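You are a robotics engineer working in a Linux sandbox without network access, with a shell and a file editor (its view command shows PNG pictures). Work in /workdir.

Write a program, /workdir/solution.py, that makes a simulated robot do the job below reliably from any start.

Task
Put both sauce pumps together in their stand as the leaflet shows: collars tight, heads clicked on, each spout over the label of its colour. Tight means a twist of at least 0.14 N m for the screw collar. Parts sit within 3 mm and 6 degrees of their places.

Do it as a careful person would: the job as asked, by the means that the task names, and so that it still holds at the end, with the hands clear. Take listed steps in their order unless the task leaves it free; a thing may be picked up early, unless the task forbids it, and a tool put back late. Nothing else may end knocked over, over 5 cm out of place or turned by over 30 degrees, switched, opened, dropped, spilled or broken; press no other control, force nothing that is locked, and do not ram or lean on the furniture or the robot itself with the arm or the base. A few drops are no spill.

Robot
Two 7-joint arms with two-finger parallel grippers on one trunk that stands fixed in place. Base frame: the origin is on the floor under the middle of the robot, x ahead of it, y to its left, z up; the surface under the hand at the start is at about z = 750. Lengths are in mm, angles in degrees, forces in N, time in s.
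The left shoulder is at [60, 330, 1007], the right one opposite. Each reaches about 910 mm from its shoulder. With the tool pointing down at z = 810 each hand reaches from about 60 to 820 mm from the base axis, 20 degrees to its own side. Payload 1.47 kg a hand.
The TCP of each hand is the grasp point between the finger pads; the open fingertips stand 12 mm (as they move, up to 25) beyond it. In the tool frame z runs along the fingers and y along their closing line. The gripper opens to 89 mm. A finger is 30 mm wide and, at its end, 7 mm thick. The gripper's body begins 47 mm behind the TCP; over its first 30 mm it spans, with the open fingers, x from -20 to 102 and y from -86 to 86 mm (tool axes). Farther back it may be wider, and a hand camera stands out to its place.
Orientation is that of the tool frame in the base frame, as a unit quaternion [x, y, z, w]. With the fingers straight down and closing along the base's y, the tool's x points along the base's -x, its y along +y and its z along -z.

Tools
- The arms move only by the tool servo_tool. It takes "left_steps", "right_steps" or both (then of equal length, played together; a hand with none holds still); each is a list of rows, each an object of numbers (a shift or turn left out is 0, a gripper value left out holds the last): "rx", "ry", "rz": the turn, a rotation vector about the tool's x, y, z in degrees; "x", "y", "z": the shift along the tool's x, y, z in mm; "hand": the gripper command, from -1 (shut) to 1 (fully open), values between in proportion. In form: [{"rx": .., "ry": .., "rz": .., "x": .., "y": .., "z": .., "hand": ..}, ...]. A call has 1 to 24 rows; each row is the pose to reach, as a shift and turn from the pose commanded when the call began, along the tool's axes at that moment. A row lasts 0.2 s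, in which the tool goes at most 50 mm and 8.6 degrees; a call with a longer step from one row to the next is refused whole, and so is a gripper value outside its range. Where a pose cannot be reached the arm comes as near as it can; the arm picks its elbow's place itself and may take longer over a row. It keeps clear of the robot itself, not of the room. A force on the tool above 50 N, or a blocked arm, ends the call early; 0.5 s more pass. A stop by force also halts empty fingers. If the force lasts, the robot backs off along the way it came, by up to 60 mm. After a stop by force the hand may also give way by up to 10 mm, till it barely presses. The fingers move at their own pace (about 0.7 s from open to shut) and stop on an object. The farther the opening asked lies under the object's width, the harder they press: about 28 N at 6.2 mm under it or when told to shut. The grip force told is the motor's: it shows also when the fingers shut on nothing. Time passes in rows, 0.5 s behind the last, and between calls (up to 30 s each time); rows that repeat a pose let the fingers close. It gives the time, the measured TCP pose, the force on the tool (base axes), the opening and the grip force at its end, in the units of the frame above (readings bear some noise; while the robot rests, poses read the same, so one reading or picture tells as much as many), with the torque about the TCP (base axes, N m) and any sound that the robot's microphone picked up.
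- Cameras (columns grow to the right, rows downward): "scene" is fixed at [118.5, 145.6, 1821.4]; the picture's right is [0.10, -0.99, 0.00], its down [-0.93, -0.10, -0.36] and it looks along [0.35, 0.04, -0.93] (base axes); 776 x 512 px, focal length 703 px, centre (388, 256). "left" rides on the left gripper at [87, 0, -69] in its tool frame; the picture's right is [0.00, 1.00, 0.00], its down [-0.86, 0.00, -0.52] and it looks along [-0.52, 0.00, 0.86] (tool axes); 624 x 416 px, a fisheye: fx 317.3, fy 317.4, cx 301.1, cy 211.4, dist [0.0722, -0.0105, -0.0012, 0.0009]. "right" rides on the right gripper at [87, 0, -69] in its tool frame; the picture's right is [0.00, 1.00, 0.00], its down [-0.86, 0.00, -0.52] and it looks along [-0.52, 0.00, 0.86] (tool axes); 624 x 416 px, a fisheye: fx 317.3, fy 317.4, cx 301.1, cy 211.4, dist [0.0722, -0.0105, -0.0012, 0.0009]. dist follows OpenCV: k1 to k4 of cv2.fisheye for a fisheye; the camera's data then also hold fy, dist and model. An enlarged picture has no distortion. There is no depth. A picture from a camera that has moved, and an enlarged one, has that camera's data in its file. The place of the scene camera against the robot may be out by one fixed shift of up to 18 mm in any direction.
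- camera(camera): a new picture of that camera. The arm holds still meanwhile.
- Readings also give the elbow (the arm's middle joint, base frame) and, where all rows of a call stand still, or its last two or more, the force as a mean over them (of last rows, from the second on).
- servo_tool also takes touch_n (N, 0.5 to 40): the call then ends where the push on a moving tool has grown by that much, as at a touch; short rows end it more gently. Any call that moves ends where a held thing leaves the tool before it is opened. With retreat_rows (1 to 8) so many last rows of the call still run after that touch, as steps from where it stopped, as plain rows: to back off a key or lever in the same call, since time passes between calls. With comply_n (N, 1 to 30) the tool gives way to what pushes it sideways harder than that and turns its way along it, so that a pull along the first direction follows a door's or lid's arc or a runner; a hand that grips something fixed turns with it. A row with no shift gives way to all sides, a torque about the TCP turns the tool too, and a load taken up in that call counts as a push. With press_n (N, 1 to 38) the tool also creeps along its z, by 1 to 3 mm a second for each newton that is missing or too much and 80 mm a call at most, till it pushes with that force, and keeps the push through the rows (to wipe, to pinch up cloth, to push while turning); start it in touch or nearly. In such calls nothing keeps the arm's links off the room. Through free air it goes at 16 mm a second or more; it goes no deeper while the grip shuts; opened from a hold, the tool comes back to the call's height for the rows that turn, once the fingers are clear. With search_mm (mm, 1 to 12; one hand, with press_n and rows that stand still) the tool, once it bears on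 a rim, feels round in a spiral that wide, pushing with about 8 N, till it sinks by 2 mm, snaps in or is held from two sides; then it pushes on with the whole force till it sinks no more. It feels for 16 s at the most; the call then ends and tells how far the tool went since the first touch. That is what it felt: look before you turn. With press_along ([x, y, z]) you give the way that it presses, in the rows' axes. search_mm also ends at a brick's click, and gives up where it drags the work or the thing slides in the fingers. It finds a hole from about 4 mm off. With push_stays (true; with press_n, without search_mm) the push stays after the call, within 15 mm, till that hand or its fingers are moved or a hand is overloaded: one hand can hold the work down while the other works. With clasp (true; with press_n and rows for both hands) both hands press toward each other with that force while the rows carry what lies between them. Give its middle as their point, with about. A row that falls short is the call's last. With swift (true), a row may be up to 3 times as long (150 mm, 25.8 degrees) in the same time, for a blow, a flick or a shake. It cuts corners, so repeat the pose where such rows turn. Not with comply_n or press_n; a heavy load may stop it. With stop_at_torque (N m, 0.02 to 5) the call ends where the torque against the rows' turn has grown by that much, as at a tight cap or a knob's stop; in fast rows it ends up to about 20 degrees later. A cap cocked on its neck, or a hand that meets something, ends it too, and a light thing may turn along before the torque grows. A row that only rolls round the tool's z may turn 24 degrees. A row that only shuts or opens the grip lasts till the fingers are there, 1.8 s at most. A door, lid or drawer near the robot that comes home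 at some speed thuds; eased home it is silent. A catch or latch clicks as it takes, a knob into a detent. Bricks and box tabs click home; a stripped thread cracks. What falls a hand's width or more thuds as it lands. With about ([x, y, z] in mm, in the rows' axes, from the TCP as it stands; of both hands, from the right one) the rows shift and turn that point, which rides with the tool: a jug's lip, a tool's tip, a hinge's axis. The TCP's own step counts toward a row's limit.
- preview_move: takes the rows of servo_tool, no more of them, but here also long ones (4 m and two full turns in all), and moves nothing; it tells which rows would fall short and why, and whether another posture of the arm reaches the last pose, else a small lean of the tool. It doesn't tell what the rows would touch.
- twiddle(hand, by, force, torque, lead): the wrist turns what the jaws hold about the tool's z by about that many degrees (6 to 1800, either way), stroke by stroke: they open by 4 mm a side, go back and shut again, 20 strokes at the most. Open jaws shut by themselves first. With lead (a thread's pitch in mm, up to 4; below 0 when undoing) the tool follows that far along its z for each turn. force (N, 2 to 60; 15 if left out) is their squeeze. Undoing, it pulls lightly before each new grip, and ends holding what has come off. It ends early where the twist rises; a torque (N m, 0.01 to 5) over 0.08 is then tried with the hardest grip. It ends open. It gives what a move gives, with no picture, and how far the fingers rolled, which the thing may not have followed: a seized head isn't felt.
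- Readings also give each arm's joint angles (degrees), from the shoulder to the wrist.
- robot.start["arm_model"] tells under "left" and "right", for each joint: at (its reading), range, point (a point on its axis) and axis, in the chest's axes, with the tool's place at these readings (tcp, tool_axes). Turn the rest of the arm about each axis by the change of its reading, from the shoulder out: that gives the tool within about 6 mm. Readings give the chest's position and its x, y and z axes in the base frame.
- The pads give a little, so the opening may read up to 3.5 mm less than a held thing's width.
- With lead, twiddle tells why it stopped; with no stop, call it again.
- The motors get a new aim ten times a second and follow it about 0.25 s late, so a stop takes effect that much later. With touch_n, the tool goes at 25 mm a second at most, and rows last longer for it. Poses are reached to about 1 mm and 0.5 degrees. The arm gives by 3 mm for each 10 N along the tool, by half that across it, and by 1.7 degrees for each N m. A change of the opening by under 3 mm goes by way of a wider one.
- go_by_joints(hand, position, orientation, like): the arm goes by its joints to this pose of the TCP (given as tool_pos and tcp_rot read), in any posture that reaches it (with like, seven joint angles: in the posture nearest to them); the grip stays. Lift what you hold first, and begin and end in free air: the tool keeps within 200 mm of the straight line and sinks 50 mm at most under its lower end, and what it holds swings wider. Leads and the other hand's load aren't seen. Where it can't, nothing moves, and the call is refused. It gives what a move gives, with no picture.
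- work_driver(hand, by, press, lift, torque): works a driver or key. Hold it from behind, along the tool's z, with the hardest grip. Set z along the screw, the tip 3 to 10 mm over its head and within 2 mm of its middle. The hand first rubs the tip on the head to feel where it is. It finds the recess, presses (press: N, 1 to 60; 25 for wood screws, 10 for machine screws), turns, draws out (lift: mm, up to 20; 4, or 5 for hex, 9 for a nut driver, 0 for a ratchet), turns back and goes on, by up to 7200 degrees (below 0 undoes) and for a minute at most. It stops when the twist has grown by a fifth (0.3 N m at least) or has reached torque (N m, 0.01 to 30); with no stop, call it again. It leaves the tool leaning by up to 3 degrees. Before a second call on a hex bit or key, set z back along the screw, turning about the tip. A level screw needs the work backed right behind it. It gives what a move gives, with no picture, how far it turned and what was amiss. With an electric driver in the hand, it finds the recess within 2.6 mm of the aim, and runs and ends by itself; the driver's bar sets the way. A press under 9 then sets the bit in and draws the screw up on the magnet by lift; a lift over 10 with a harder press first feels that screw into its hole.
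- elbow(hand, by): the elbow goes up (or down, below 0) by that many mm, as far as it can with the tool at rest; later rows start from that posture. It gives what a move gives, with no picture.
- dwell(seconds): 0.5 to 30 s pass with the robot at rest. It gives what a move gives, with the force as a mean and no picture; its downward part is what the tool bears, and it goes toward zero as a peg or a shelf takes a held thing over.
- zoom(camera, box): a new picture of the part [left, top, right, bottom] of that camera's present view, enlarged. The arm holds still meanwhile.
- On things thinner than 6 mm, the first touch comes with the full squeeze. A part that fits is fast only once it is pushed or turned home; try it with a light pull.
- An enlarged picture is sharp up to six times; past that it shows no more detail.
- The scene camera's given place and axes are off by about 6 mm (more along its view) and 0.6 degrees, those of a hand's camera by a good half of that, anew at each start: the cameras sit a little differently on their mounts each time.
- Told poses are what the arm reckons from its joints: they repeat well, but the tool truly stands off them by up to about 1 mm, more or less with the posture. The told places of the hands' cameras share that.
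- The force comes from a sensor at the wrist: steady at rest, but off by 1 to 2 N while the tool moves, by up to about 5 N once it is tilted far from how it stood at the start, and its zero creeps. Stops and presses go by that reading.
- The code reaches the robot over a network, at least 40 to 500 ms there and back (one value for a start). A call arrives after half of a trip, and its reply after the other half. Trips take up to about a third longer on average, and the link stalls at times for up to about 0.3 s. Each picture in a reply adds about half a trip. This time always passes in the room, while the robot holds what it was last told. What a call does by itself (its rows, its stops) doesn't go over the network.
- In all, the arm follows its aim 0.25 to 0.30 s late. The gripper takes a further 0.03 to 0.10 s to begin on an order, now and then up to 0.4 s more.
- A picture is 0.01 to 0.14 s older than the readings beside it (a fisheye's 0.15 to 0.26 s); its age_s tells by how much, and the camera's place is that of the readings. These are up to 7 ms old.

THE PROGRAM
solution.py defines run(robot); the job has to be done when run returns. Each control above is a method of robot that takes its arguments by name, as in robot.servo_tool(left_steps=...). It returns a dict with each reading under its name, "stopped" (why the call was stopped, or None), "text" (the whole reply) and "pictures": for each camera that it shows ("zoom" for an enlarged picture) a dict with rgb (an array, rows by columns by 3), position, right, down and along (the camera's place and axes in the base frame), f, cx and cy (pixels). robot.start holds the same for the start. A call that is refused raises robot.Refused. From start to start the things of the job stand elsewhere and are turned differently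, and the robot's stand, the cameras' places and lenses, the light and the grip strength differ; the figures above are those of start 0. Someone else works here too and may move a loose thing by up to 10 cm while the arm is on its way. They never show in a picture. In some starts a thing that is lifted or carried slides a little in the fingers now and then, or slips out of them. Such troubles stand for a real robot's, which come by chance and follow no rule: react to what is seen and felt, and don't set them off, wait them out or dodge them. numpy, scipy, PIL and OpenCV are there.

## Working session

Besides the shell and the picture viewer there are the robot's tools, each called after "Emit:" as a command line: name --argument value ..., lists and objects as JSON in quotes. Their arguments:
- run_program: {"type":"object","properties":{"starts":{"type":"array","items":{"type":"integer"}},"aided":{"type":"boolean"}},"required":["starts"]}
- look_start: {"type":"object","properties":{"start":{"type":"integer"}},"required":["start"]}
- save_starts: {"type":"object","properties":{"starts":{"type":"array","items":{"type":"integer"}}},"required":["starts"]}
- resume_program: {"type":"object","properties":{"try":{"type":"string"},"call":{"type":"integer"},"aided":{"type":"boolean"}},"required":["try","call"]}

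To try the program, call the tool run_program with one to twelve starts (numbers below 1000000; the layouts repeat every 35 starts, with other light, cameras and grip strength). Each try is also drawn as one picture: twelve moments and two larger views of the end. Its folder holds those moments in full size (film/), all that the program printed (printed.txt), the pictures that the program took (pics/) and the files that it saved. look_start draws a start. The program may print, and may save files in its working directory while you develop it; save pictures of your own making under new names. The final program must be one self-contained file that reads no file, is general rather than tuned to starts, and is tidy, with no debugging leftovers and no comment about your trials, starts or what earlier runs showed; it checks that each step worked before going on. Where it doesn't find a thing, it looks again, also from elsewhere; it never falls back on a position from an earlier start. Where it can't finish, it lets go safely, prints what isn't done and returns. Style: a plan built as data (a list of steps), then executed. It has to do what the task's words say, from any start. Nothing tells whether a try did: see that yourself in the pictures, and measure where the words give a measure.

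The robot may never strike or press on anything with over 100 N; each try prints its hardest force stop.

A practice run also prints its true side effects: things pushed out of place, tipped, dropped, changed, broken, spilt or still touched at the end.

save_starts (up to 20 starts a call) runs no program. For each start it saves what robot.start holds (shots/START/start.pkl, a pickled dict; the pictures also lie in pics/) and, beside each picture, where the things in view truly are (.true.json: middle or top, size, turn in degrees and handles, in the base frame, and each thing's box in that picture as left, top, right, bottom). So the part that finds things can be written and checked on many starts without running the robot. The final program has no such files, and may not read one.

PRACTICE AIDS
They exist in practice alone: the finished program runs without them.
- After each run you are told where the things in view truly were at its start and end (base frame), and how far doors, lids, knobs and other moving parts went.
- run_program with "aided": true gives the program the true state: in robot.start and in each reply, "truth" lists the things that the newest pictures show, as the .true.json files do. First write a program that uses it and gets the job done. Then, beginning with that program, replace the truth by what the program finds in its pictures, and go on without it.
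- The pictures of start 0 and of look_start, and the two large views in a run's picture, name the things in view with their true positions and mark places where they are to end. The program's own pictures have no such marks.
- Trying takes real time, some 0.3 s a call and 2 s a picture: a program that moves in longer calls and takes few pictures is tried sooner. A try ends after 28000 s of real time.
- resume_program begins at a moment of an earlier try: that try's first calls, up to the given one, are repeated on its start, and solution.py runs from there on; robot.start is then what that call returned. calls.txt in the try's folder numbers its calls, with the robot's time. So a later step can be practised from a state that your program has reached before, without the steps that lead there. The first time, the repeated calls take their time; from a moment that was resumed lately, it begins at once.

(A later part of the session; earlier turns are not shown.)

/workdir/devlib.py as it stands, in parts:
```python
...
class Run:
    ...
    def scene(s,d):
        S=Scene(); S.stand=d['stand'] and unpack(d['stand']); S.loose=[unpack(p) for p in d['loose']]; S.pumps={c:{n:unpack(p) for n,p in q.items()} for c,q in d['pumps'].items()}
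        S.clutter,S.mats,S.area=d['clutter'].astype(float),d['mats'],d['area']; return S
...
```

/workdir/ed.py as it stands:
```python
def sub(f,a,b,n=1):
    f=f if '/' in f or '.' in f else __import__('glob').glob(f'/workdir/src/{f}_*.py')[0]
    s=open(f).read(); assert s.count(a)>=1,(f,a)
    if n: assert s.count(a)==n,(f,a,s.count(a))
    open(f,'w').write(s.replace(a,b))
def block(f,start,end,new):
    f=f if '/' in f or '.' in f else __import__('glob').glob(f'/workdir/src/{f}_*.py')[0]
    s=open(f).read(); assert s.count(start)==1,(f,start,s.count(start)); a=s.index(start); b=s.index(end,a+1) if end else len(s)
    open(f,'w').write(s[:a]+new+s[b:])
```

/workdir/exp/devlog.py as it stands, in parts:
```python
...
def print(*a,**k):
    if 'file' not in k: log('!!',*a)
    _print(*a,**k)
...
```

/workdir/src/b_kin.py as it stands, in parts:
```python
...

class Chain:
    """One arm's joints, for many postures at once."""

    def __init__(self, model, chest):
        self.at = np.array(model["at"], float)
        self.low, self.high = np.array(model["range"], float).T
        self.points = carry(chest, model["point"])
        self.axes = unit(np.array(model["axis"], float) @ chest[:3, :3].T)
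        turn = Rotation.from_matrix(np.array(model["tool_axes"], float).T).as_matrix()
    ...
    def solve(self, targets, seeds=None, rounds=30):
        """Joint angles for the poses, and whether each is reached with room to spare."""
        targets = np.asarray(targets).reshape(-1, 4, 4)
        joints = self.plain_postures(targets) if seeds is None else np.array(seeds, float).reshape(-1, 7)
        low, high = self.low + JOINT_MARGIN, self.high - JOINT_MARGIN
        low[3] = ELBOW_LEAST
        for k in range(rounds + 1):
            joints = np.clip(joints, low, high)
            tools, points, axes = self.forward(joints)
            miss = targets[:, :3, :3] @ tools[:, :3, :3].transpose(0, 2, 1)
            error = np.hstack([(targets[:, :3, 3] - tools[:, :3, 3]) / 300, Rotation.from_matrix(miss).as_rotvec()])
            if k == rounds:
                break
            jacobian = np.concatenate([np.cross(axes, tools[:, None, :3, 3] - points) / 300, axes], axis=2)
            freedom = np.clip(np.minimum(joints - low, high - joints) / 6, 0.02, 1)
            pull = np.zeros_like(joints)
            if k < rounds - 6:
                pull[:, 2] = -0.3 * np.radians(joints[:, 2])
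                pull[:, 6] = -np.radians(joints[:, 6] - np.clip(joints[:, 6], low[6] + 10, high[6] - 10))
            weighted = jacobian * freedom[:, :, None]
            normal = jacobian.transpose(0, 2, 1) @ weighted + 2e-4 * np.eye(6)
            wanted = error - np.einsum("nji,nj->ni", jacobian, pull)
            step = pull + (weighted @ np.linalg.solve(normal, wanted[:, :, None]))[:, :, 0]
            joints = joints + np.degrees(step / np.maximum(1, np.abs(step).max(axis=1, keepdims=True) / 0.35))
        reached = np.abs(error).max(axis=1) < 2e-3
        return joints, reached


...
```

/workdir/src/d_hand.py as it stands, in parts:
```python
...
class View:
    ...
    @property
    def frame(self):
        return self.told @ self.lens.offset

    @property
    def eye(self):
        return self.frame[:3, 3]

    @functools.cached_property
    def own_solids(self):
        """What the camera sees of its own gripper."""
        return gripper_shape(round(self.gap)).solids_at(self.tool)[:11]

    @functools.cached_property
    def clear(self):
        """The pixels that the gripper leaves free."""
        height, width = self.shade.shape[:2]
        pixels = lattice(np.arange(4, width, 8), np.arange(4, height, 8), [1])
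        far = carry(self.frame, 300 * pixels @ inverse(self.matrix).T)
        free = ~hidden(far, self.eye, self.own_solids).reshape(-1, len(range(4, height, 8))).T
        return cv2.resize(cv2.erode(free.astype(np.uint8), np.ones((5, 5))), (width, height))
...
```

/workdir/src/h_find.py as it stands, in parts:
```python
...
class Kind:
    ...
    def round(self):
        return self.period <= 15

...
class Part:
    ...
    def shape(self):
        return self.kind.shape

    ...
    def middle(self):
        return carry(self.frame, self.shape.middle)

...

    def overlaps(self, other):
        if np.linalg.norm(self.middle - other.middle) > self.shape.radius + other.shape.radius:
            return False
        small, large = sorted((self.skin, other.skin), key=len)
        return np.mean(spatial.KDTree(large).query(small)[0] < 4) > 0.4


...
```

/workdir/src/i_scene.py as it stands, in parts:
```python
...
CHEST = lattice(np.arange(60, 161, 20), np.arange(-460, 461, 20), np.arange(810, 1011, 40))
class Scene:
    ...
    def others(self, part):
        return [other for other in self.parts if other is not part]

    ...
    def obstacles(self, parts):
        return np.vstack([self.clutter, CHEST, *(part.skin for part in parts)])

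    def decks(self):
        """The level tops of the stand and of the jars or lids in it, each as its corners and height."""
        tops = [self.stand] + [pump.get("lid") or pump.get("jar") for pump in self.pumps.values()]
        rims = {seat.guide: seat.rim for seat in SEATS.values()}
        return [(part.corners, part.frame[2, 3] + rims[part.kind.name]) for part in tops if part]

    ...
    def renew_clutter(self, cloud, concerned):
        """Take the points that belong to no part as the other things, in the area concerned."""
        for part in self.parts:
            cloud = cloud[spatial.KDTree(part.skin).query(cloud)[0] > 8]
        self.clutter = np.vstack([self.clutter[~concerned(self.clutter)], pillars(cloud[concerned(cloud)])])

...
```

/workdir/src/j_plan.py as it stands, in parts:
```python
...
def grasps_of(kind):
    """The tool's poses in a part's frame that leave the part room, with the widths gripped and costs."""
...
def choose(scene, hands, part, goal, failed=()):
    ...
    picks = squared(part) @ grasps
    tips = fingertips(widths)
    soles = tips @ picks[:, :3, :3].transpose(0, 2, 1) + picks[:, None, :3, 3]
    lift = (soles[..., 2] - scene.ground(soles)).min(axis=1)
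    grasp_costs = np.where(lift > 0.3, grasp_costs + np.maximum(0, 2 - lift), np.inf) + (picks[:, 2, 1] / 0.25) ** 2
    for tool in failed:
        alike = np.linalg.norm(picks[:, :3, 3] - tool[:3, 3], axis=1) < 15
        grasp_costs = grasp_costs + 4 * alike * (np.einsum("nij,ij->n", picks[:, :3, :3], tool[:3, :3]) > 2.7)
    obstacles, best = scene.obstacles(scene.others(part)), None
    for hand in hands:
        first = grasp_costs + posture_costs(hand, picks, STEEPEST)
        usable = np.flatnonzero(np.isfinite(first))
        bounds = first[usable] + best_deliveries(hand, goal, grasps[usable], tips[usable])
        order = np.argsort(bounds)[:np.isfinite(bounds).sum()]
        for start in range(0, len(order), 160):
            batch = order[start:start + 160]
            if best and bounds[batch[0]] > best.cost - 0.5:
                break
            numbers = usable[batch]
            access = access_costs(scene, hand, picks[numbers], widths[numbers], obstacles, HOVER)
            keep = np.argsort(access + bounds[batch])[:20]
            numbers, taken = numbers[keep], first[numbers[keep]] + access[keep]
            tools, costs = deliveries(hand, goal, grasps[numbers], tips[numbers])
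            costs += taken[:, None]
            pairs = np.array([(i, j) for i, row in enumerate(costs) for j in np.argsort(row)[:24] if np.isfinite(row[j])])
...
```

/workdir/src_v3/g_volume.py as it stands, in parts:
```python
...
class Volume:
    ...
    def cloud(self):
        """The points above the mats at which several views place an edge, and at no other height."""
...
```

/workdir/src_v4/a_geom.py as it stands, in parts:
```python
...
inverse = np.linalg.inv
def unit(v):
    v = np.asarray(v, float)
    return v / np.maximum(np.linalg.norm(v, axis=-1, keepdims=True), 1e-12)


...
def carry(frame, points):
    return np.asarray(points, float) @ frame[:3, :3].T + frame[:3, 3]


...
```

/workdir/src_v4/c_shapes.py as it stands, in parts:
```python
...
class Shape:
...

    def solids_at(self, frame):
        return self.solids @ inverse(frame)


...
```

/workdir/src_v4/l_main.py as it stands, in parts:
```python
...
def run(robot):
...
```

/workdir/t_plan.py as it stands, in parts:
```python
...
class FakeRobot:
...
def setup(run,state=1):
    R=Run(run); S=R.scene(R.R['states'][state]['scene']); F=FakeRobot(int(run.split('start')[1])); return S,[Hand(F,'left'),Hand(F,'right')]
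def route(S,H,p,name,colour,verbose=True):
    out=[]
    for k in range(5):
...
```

```bash
cd /workdir; python3 - <<'E'
from ed import *
sub('c','''    def solids_at(self, frame):''','''    @functools.cached_property
    def hull(self):
        return np.unique(spatial.ConvexHull(self.corners).equations.round(3), axis=0)

    def solids_at(self, frame):''')
sub('h','''    def overlaps(self, other):''','''    def encloses(self, points, margin):
        planes = self.shape.hull @ inverse(self.frame)
        within = np.linalg.norm(points - self.middle, axis=1) < self.shape.radius + margin
        within[within] = (points[within] @ planes[:, :3].T + planes[:, 3]).max(axis=1) < margin
        return within

    def overlaps(self, other):''')
sub('i','cloud = cloud[spatial.KDTree(part.skin).query(cloud)[0] > 8]','cloud = cloud[~part.encloses(cloud, 7)]')
sub('i','''        return np.vstack([self.clutter, CHEST, *(part.skin for part in parts)])
''','''        return np.vstack([self.clutter, CHEST, *(part.skin for part in parts)])

    def obstacles_to(self, part):
        """All that stands round a loose part."""
        return np.vstack([self.clutter[~part.encloses(self.clutter, 3)], CHEST, *(other.skin for other in self.others(part))])
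''')
sub('j','obstacles, best = scene.obstacles(scene.others(part)), None','obstacles, best = scene.obstacles_to(part), None')
sub('j','if best and bounds[batch[0]] > best.cost - 0.5:','if best and (bounds[batch[0]] > best.cost - 0.5 or start > 800):')
E
cat > t_p2.py <<'E'
from t_plan import *
import cProfile,pstats
S,H=setup('019_start18')
for p in [p for p in S.loose if p.kind.name=='barrel']:
    c=S.clutter; near=c[np.linalg.norm(c[:,:2]-p.middle[:2],axis=1)<45]; L=carry(inverse(p.frame),near)
    print(p.middle,len(near),[(round(np.hypot(*x[:2])),round(x[2])) for x in L[np.argsort(-L[:,2])][:40]])
    grasps_of(p.kind)
    pr=cProfile.Profile(); pr.enable(); print(route(S,H,p,'barrel','red')); pr.disable()
pstats.Stats(pr).sort_stats('cumtime').print_stats(14)
E
export OMP_NUM_THREADS=1 OPENBLAS_NUM_THREADS=1; python3 t_p2.py 2>&1 | cut -c1-420
```

```text
[621.31 -53.41 803.85] 34 [(8, 121), (9, 113), (8, 113), (8, 109), (9, 101), (8, 101), (8, 97), (9, 89), (8, 89), (8, 85), (9, 77), (8, 77), (8, 73), (9, 65), (8, 65), (8, 61), (10, 53), (8, 53), (8, 49), (10, 41), (8, 41), (8, 37), (42, 33), (43, 33), (44, 33), (10, 29), (8, 29), (8, 25), (42, 21), (43, 21), (44, 21), (10, 17), (8, 17), (8, 13)]
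['12s 6.9 r w26.8 lean 0->0 tip [11. -3. 94.] to [472. 190. 676.] t0']
[ 455.67 -225.27  810.96] 77 [(11, 114), (13, 114), (7, 114), (8, 114), (11, 102), (13, 102), (7, 102), (8, 102), (11, 90), (13, 90), (7, 90), (8, 90), (11, 78), (13, 78), (7, 78), (8, 78), (11, 66), (13, 66), (7, 66), (8, 66), (11, 54), (13, 54), (7, 54), (8, 54), (11, 42), (13, 42), (7, 42), (8, 42), (11, 30), (13, 30), (7, 30), (8, 30), (11, 18), (31, 18), (24, 18), (13, 18), (7, 18), (8, 18), (27, 18), (35, 18)]
['12s 6.9 r w26.8 lean 0->0 tip [ 8.  8. 94.] to [472. 190. 676.] t0']
         543518 function calls (543512 primitive calls) in 12.023 seconds

   Ordered by: cumulative time
   List reduced from 263 to 14 due to restriction <14>

   ncalls  tottime  percall  cumtime  percall filename:lineno(function)
        1    0.000    0.000   12.023   12.023 /workdir/t_plan.py:10(route)
        1    0.000    0.000   12.021   12.021 /workdir/src/j_plan.py:240(next_move)
       36    0.051    0.001   11.097    0.308 /workdir/src/j_plan.py:112(access_costs)
        3    0.029    0.010   10.244    3.415 /workdir/src/j_plan.py:130(choose)
       72    1.118    0.016    5.154    0.072 /workdir/src/b_kin.py:46(solve)
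       36    0.902    0.025    4.230    0.118 /workdir/src/j_plan.py:35(crowding)
      127    0.003    0.000    3.152    0.025 /workdir/src/j_plan.py:37(<genexpr>)
       91    2.797    0.031    3.149    0.035 /workdir/src/j_plan.py:28(distances)
     1620    1.551    0.001    1.755    0.001 /workdir/src/b_kin.py:18(forward)
        2    0.028    0.014    1.718    0.859 /workdir/src/j_plan.py:213(resting_goal)
     9949    0.621    0.000    0.621    0.000 {method 'reduce' of 'numpy.ufunc' objects}
      120    0.171    0.001    0.568    0.005 /workdir/src/j_plan.py:167(deliveries)
```

```bash
cd /workdir; python3 - <<'E'
from ed import *
block('h','    def encloses(self','    def overlaps','''    def accounts_for(self, points):
        """Which points of a cloud lie in it, on it or just over it, as heights are less sure than places."""
        planes = self.shape.hull @ inverse(self.frame)
        own = np.linalg.norm(points - self.middle, axis=1) < self.shape.radius + 24
        outside = points[own] @ planes[:, :3].T + planes[:, 3]
        own[own] = np.any([(outside - rise * planes[:, 2]).max(axis=1) < margin
                           for rise, margin in ((0, 7), (10, 3), (20, 3))], axis=0)
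        return own

''')
sub('i','cloud = cloud[~part.encloses(cloud, 7)]','cloud = cloud[~part.accounts_for(cloud)]')
block('i','    def obstacles_to','    def decks','')
sub('j','scene.obstacles_to(part), None','scene.obstacles(scene.others(part)), None')
sub('b','''Rotation.from_matrix(miss).as_rotvec()])''','''small_turns(miss)])''')
sub('b','''class Chain:''','''def small_turns(matrices):
    """The rotation vectors of some rotations short of half a turn, in radians."""
    axes = (matrices - matrices.transpose(0, 2, 1))[:, (2, 0, 1), (1, 2, 0)]
    sizes = np.arctan2(np.linalg.norm(axes, axis=1), np.trace(matrices, axis1=1, axis2=2) - 1)
    return unit(axes) * sizes[:, None]


class Chain:''')
sub('t_plan.py',"F=FakeRobot(int(run.split('start')[1])); return","F=FakeRobot(int(run.split('start')[1]))\n    for p in S.parts: S.clutter=S.clutter[~p.accounts_for(S.clutter)]\n    return")
E
export OMP_NUM_THREADS=1 OPENBLAS_NUM_THREADS=1; (timeout 200 python3 t_plan.py 019_start10 019_start14 > v/ly.txt 2>&1 &); timeout 200 python3 t_plan.py 019_start18 019_start21; sleep 5; cat v/ly.txt
```

```text
019_start18
  jar [449. 425. 801.] t0 3s 0.4 l w52.0 lean 0->0 tip [ 0. -0. 54.] to [472. 190. 758.] t0
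  jar [626. 568. 799.] t6 0s 1.0 l w52.0 lean 6->0 tip [-0. -0. 54.] to [500. 278. 758.] t0
  lid [616. 452. 764.] t7 1s 0.6 l w54 lean 7->0 tip [0. 0. 6.] to [472. 190. 840.] t0
  lid [344. 136. 759.] t0 0s 0.5 l w54 lean 0->0 tip [0. 0. 6.] to [500. 278. 840.] t0
  barrel [621. -53. 804.] t0 2s 0.3 l w26.8 lean 0->0 tip [-0. -0. 94.] to [472. 190. 766.] t0
  barrel [ 456. -225.  811.] t0 0s 0.9 l w26.8 lean 0->0 tip [-6.  0. 94.] to [500. 278. 766.] t0
  ball [494. -59. 765.] t0 11s 7.6 r w14 lean 0->0 tip [-0.  6.  2.] to [472. 190. 768.] t0
  ball [334. 238. 757.] t0 1s 4.5 l w14 lean 0->0 tip [ 0. -0.  2.] to [500. 278. 768.] t0
  spring [435.  76. 781.] t1 3s 1.8 l w18.6 lean 1->0 tip [ 0.  0. 47.] to [472. 190. 775.] t0
  spring [371. -66. 788.] t0 1s 1.8 l w18.6 lean 0->0 tip [ 0.  0. 47.] to [500. 278. 775.] t0
  plunger [ 550. -226.  792.] t0 3s 0.0 r w10.0 lean 0->0 tip [ 0. -0. 52.] to [472. 190. 837.] t0
  plunger [ 621. -168.  786.] t26 16s 7.3 r w10.0 lean 11->15 tip [-9.  0. 35.] to [500. 278. 837.] t0
  collar [529.  86. 758.] t2 1s 0.2 l w37.2 lean 2->0 tip [-0.  0.  4.] to [472. 190. 868.] t0
  collar [ 372. -282.  757.] t0 1s 0.3 l w37.2 lean 0->0 tip [-0.  0.  4.] to [500. 278. 868.] t0
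  head [ 517. -136.  770.] t0 14s 8.6 l w8.0 lean 0->0 tip [41.  0. 12.] to [457. 451. 758.] t0 | 0s 0.3 l w32.9 lean 0->0 tip [-0. -0. 11.] to [472. 190. 894.] t0
  head [ 476. -294.  762.] t1 0s 1.8 l w32.9 lean 6->7 tip [ 1. -0. 11.] to [500. 278. 894.] t0
019_start21
  jar [601. 454. 801.] t1 1s 0.3 l w52.0 lean 1->0 tip [-0.  0. 54.] to [417. 274. 758.] t0
  jar [692. 553. 798.] t12 3s 8.0 l w2.5 lean 3->15 tip [ 1. 45. 75.] to [590. 453. 758.] t0 | 0s 0.4 l w52.0 lean 0->0 tip [ 0. -0. 54.] to [508. 263. 758.] t0
  lid [446. 538. 767.] t0 1s 0.5 l w54 lean 0->0 tip [0. 0. 6.] to [417. 274. 840.] t0
  lid [474. 627. 765.] t16 0s 4.3 l w54 lean 16->0 tip [ -0. -34.   8.] to [508. 263. 840.] t0
  barrel [401. 138. 803.] t0 1s 0.1 l w26.8 lean 0->0 tip [-0.  0. 94.] to [417. 274. 766.] t0
  barrel [560. -55. 812.] t0 0s 0.0 l w26.8 lean 0->0 tip [-0. -0. 94.] to [508. 263. 766.] t0
  ball [620.  76. 758.] t0 1s 3.9 l w14 lean 0->0 tip [2. 6. 2.] to [417. 274. 768.] t0
  ball [623. -78. 765.] t0 10s 11.4 l w14 lean 0->0 tip [8. 8. 2.] to [508. 263. 768.] t0
  spring [491.  96. 784.] t1 1s 2.4 l w18.6 lean 15->15 tip [-2.  1. 47.] to [417. 274. 775.] t0
  spring [685. 197. 782.] t0 1s 1.8 l w18.6 lean 0->0 tip [ 0.  0. 47.] to [508. 263. 775.] t0
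  plunger [692. 151. 784.] t0 1s 0.0 l w10.0 lean 0->0 tip [-0. -0. 52.] to [417. 274. 837.] t0
  collar [607. 224. 757.] t2 1s 0.3 l w37.2 lean 2->0 tip [ 0. -0.  4.] to [417. 274. 868.] t0
  collar [471.  33. 766.] t1 1s 0.1 l w37.2 lean 1->0 tip [0. 0. 4.] to [508. 263. 868.] t0
  head [ 363. -115.  761.] t82 4s 13.4 l w8.0 lean 9->52 tip [36. -4. 15.] to [463. 536. 764.] t25 | 0s 0.0 l w32.9 lean 0->0 tip [ 0.  0. 11.] to [417. 274. 894.] t0
  head [ 469. -273.  763.] t1 0s 2.3 l w32.9 lean 8->7 tip [ 5.  1. 10.] to [508. 263. 806.] t0
019_start10
  jar [801. 589. 800.] t6 4s 11.5 l w2.5 lean 32->30 tip [-3. 45. 76.] to [746. 463. 758.] t0 | 0s 1.7 l w52.0 lean 15->15 tip [ 0.  3. 54.] to [734. 145. 758.] t0
  jar [712. 599. 798.] t5 2s 6.2 l w52.0 lean 11->15 tip [ 0. 19. 54.] to [760. 233. 758.] t0
  lid [608. 497. 766.] t0 2s 1.3 l w54 lean 15->15 tip [-0. -7.  8.] to [734. 145. 840.] t0
  lid [653. 366. 766.] t0 0s 1.3 l w54 lean 15->15 tip [0. 7. 8.] to [760. 233. 840.] t0
  barrel [ 598. -338.  803.] t0 2s 5.3 r w26.8 lean 30->30 tip [ -2.  -6. 101.] to [734. 145. 766.] t0
  barrel [791. -74. 811.] t0 0s 5.5 l w26.8 lean 30->30 tip [  4.  -4. 101.] to [760. 233. 766.] t0
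  ball [757.  48. 759.] t0 5s 7.7 l w14 lean 15->8 tip [1. 0. 4.] to [735. 146. 768.] t0
  ball [606. 154. 758.] t0 1s 4.6 l w14 lean 0->15 tip [5. 3. 2.] to [761. 234. 768.] t0
  spring [ 628. -134.  791.] t1 2s 2.7 l w18.6 lean 15->15 tip [ 0. -2. 47.] to [734. 145. 775.] t0
  spring [ 756. -240.  783.] t1 7s 7.5 r w18.6 lean 15->15 tip [ 2. -0. 47.] to [611.  43. 750.] t0 | 1s 2.5 l w18.6 lean 15->15 tip [-0.  2. 47.] to [760. 233. 775.] t0
  plunger [525.  56. 784.] t0 3s 0.6 l w10.0 lean 15->15 tip [-1. -2. 52.] to [734. 145. 837.] t0
  plunger [640. -75. 792.] t0 1s 0.8 l w10.0 lean 15->15 tip [ 0. -2. 52.] to [760. 233. 837.] t0
  collar [550. 174. 758.] t1 1s 1.1 l w37.2 lean 14->15 tip [0. 1. 7.] to [734. 145. 868.] t0
  collar [ 525. -225.  762.] t16 0s 1.0 l w37.2 lean 8->15 tip [1. 1. 4.] to [760. 233. 868.] t0
  head [ 754. -321.  762.] t1 3s 5.7 r w32.9 lean 8->7 tip [-1.  0. 11.] to [532.  68. 750.] t0 | 0s 0.9 l w32.9 lean 7->7 tip [ 1. -0. 11.] to [734. 145. 894.] t0
  head [ 678. -321.  762.] t0 1s 5.7 r w32.9 lean 0->0 tip [-0. -0. 11.] to [521. 111. 750.] t0 | 0s 1.1 l w32.9 lean 7->7 tip [ 1. -0. 11.] to [760. 233. 894.] t0
019_start14
  jar [467. 596. 801.] t0 1s 0.5 l w52.0 lean 0->0 tip [-0. -0. 54.] to [615. 280. 758.] t0
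  jar [753. 522. 798.] t11 0s 4.0 l w52.0 lean 32->30 tip [ 0.  1. 64.] to [615. 188. 758.] t0
  lid [468. 242. 759.] t1 1s 1.7 l w54 lean 1->0 tip [-0. -0.  6.] to [615. 280. 840.] t0
  lid [619. 372. 763.] t12 2s None
  barrel [ 639. -181.  811.] t0 1s 3.1 l w26.8 lean 30->30 tip [  6.  -2. 101.] to [615. 280. 766.] t0
  barrel [605.  89. 786.] t61 3s 8.8 l w26.8 lean 17->45 tip [ 5.  1. 14.] to [518. 554. 758.] t0 | 0s 0.0 l w26.8 lean 0->0 tip [-0. -0. 94.] to [615. 188. 766.] t0
  ball [696. -45. 765.] t0 4s 10.9 l w14 lean 15->15 tip [ 8. -8.  7.] to [615. 280. 768.] t0
  ball [575. 111. 758.] t0 6s 13.4 l w14 lean 15->15 tip [0. 1. 4.] to [615. 188. 768.] t0
  spring [632. -88. 790.] t1 1s 2.6 l w18.6 lean 16->15 tip [-2. -0. 47.] to [615. 280. 775.] t0
  spring [683. -94. 790.] t2 3s 5.5 r w18.6 lean 14->15 tip [-4.  2. 49.] to [615. 188. 775.] t0
  plunger [429.  59. 785.] t0 1s 0.0 l w10.0 lean 0->0 tip [ 0.  0. 52.] to [615. 280. 837.] t0
  plunger [ 624. -245.  784.] t0 1s 2.2 l w10.0 lean 30->30 tip [ 2. -3. 53.] to [615. 188. 837.] t0
  collar [682.  93. 759.] t1 1s 0.6 l w37.2 lean 1->0 tip [-0. -6.  4.] to [615. 280. 868.] t0
  collar [ 439. -137.  764.] t22 1s 1.8 l w37.2 lean 12->15 tip [6. 3. 6.] to [615. 188. 868.] t0
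  head [489. -43. 771.] t0 0s 1.4 l w32.9 lean 0->0 tip [ 0. -0. 11.] to [615. 280. 894.] t0
  head [491. 108. 763.] t1 0s 0.5 l w32.9 lean 1->0 tip [ 0.  0. 11.] to [615. 188. 894.] t0
```

```bash
cd /workdir; ls; wc -l src/*.py
```

```text
build.py
dev.py
devlib.py
ed.py
exp
lg.sh
mont.py
ortho0.py
pics
runs
shots
showfit.py
showrec.py
solution.py
src
src_v3
src_v4
start0
t_a.py
t_cal.py
t_cal2.py
t_cal3.py
t_cloud.py
t_det.py
t_det0.py
t_det2.py
t_dist.py
t_fit1.py
t_head.py
t_jar.py
t_last.py
t_lean.py
t_lyjar.py
t_m2.py
t_mat.py
t_meas.py
t_mem.py
t_p2.py
t_peek.py
t_peek2.py
t_plan.py
t_plu.py
t_reach.py
t_recall.py
t_refit.py
t_scene.py
t_spr2.py
t_spring.py
t_take.py
t_vol.py
truth.py
v
    96 src/a_geom.py
    82 src/b_kin.py
   213 src/c_shapes.py
   248 src/d_hand.py
   140 src/e_fit.py
    71 src/f_calib.py
   120 src/g_volume.py
   264 src/h_find.py
   181 src/i_scene.py
   255 src/j_plan.py
   503 src/k_skills.py
    63 src/l_main.py
  2236 total
```

```bash
cd /workdir; cat exp/devlog.py; cat build.py; cat t_plan.py
```

```text
# ======================= development logging (not part of the final program)
import pickle, time, traceback
np.set_printoptions(precision=1, suppress=True, linewidth=220)
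LOG=open('log.txt','w'); REC=dict(views=[],fits=[],scenes=[],states=[],truth=[]); ST=dict(clock=0,calls=0,depth=0,truth=[])
NAMES={'pump stand':'stand','sauce jar':'jar','jar lid':'lid','pump barrel':'barrel','valve ball':'ball','pump spring':'spring','pump plunger':'plunger','screw collar':'collar','red pump head':'red head','green pump head':'green head'}
def log(*a): print(f"{ST['clock']:6.0f} #{ST['calls']:<4d}"+'  '*ST['depth'],*a,file=LOG,flush=True)
class Spy:
    def __init__(s,r): s._r=r; s.start=r.start; s.Refused=r.Refused
    def __getattr__(s,name):
        def call(**k):
            try: rep=getattr(s._r,name)(**k)
            except s.Refused as e:
                ST['calls']+=1; log('REFUSED',name,str(e)[:200]); raise
            ST['calls']+=1; ST['clock']=rep.get('clock',ST['clock'])
            if rep.get('truth') and name in('zoom','camera'): ST['truth']=rep['truth']
            extra=[l.replace("(left hand)","").replace("(right hand)","").replace("the force on the tool changed by as much as was asked","TOUCH").split("; the commanded pose")[0][:110] for l in rep['text'].split('\n') if l and not l.startswith(('left_','right_','chest','left joints','right joints','clock','pictures','truth'))]
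            if name not in('zoom','dwell') and (extra or 'touch_n' in k):
                side=k.get('hand') or ('left' if 'left_steps' in k else 'right')
                log('.',name,np.array(rep[side+'_tool_pos']),'F',np.array(rep[side+'_contact_force']),'gap',rep[side+'_finger_gap'],extra)
            return rep
        return call
def pack(p): return (p.kind.name,p.frame.copy(),p.belief)
def pack_scene(S): return dict(parts=[pack(p) for p in S.parts],stand=S.stand and pack(S.stand),loose=[pack(p) for p in S.loose],pumps={c:{n:pack(p) for n,p in d.items()} for c,d in S.pumps.items()},clutter=S.clutter.astype('f4'),mats=S.mats,area=S.area)
def vs_truth(p):
    c=[t for t in ST['truth'] if NAMES.get(t['name'])==p.kind.name]
    if not c: return ''
    t=min(c,key=lambda t:np.linalg.norm(p.middle-t['centre']))
    return f"err {p.middle-t['centre']} truetilt {t['tilt']}"
def hook(cls,name,before=None,after=None):
    f=getattr(cls,name)
    def g(*a,**k):
        if before:
            m=before(*a,**k)
            if m is not None: log(name,m)
        ST['depth']+=bool(before)
        try: r=f(*a,**k)
        finally: ST['depth']-=bool(before)
        if after: after(r,*a,**k)
        return r
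    setattr(cls,name,g)
def _zoom(v,h,*a):
    v.index=len(REC['views']); REC['views'].append(dict(side=h.side,told=v.told,matrix=v.matrix,tool=v.tool,gap=v.gap,call=ST['calls'],load=h.load and pack(h.load),truth=ST['truth'],wide=a[1]==0.8))
hook(Hand,'zoom',after=_zoom)
def _refit(r,w,part,views,slack,anchor=None,blockers=None):
    d=part.kind.displacement(part.frame,r.frame)
    REC['fits'].append(dict(guess=pack(part),result=pack(r),views=[v.index for v in views],slack=slack,anchor=anchor,held=blockers==(),blockers=[pack(p) for p in (w.scene.others(part) if blockers is None else blockers)],behind=[len(v.own_solids)>11 for v in views]))
    log(f"fit{len(REC['fits'])-1} v{views[-1].index} {'held ' if blockers==() else ''}{part.kind.name} b={r.belief:.2f} d={r.middle-part.middle} r={turn_of(d)} tilt {r.tilt:.1f}",vs_truth(r))
hook(Worker,'refit',after=_refit)
def _took(r,w,views,*a,**k):
    S=w.scene; REC['scenes'].append(dict(pack_scene(S),views=[v.index for v in views]))
    log(f"scene{len(REC['scenes'])-1} {len(views)} views:",' '.join(f"{p.kind.name[:3] if 'head' not in p.kind.name else p.kind.name[0]+'h'}:{p.belief:.1f}"+(f"(t{p.tilt:.0f})" if p.tilt>3 else '') for p in S.loose),'missing',{k.name:n for k,n in S.missing().items()})
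hook(Worker,'take_in',after=_took)
_scrutinise=scrutinise
def scrutinise(part,views,blockers):
    r=_scrutinise(part,views,blockers)
    if views:
        REC['fits'].append(dict(guess=pack(part),result=pack(r),views=[v.index for v in views],slack=None,anchor=None,held=False,blockers=[pack(p) for p in blockers],behind=[False]*len(views)))
        log(f"fit{len(REC['fits'])-1} v{views[-1].index} closer {r.kind.name} b={part.belief:.2f}>{r.belief:.2f} at {r.middle} tilt {r.tilt:.0f}",vs_truth(r))
    return r
hook(Worker,'look_round',before=lambda w,p:p)
hook(Fitter,'pick',before=lambda w,m:f"{m.part.kind.name} {m.part.middle} t{m.part.tilt:.0f} cost {m.cost:.1f} {m.hand.side} tilt {angle(m.tool[:3,2],-Z):.0f} yaw {yaw_of(m.tool):.0f} tip {carry(inverse(squared(m.part))@m.tool,[0,0,finger_tip(m.width)])} w{m.width}",after=lambda r,w,m:log('  gap',m.hand.gap,'sq',m.hand.squeeze))
hook(Fitter,'insert',before=lambda w,h,n,c,t:f"{n} {c} {t[:3,3]}")
hook(Fitter,'set_down',before=lambda w,h,f,**k:f"{f[:3,3]} tilt {angle(f[:3,2],Z):.0f}")
hook(Fitter,'let_go',before=lambda w,h,*a:f"foot {h.held[:3,3]}")
hook(Fitter,'bore_is_blue',before=lambda w,c:c,after=lambda r,w,c:log('blue',r))
hook(Scene,'install',before=lambda S,p,n,c:f"{n} {c} misfit {S.misfit(p,n,c)}")
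hook(Fitter,'aim_spout',after=lambda r,w,c:log('spout',c,w.scene.misfit(w.scene.pumps[c]['head'],'head',c),'collar',w.scene.misfit(w.scene.pumps[c]['collar'],'collar',c)))
_carry_out=carry_out
def carry_out(f,step):
    REC['offsets']={h.side:h.lens.offset for h in f.hands}
    REC['states'].append(dict(call=ST['calls'],step=step.words,scene=pack_scene(f.scene),parked=[h.parked for h in f.hands]))
    log('==',step.words); return _carry_out(f,step)
_print=print
def print(*a,**k):
    if 'file' not in k: log('!!',*a)
    _print(*a,**k)
_run=run
def run(robot):
    t0=time.time()
    try: _run(Spy(robot))
    except BaseException: log(traceback.format_exc()); raise
    finally:
        REC['lens']={s:{k:v for k,v in robot.start['pictures'][s].items()} for s in('left','right')}
        pickle.dump(REC,open('rec.pkl','wb')); _print('sim',ST['clock'],'real',round(time.time()-t0),'cpu',round(time.process_time()),'calls',ST['calls'],'views',len(REC['views']))
import sys,glob,os
# usage: build.py [letters] [extra files...]  -> solution.py
args=sys.argv[1:]
upto=args[0] if args else 'z'
txt=''.join(open(f).read() for f in sorted(glob.glob('/workdir/src/*.py')) if os.path.basename(f)[0]<=upto)
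for f in args[1:]: txt+='\n\n'+open(f).read()
open('/workdir/solution.py','w').write(txt)
compile(txt,'solution.py','exec'); print(len(txt.splitlines()),'lines')
from devlib import *
class FakeRobot:
    def __init__(s,n): s.start=pickle.load(open(f'shots/{n%35}/start.pkl','rb'))
def desc(m,part):
    if m is None: return 'None'
    g=inverse(part.frame)@m.tool; t=m.target@inverse(squared(part))@m.tool
    return f'{m.cost:.1f} {m.hand.side[0]} w{m.width} lean {angle(m.tool[:3,2],-Z):.0f}->{angle(t[:3,2],-Z):.0f} tip {carry(g,[0,0,finger_tip(m.width)]).round()} to {m.target[:3,3].round()} t{Part(part.kind,m.target).tilt:.0f}'
def setup(run,state=1):
    R=Run(run); S=R.scene(R.R['states'][state]['scene']); F=FakeRobot(int(run.split('start')[1]))
    for p in S.parts: S.clutter=S.clutter[~p.accounts_for(S.clutter)]
    return S,[Hand(F,'left'),Hand(F,'right')]
def route(S,H,p,name,colour,verbose=True):
    out=[]
    for k in range(5):
        t1=time.time(); m,direct=next_move(S,H,p,name,colour,[])
        out.append(f'{time.time()-t1:.0f}s '+desc(m,p))
        if direct or m is None: break
        p.frame=m.target
        if 3<p.tilt<45: p.frame=aligned(m.target); p.frame[2,3]=S.ground(m.target[None,:3,3])[0]
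    return out
if __name__=='__main__':
  for run in sys.argv[1:]:
    S,H=setup(run); print(run)
    for name in SEATS:
        for colour in POCKETS:
            c=[p for p in S.loose if p.kind is kind_for(name,colour)]
            if not c: continue
            p=c[0]; print(f'  {name} {p.middle.round()} t{p.tilt:.0f}',' | '.join(route(S,H,p,name,colour)),flush=True)
            S.loose.remove(p); S.pumps[colour][name]=Part(p.kind,S.seat(name,colour))
```

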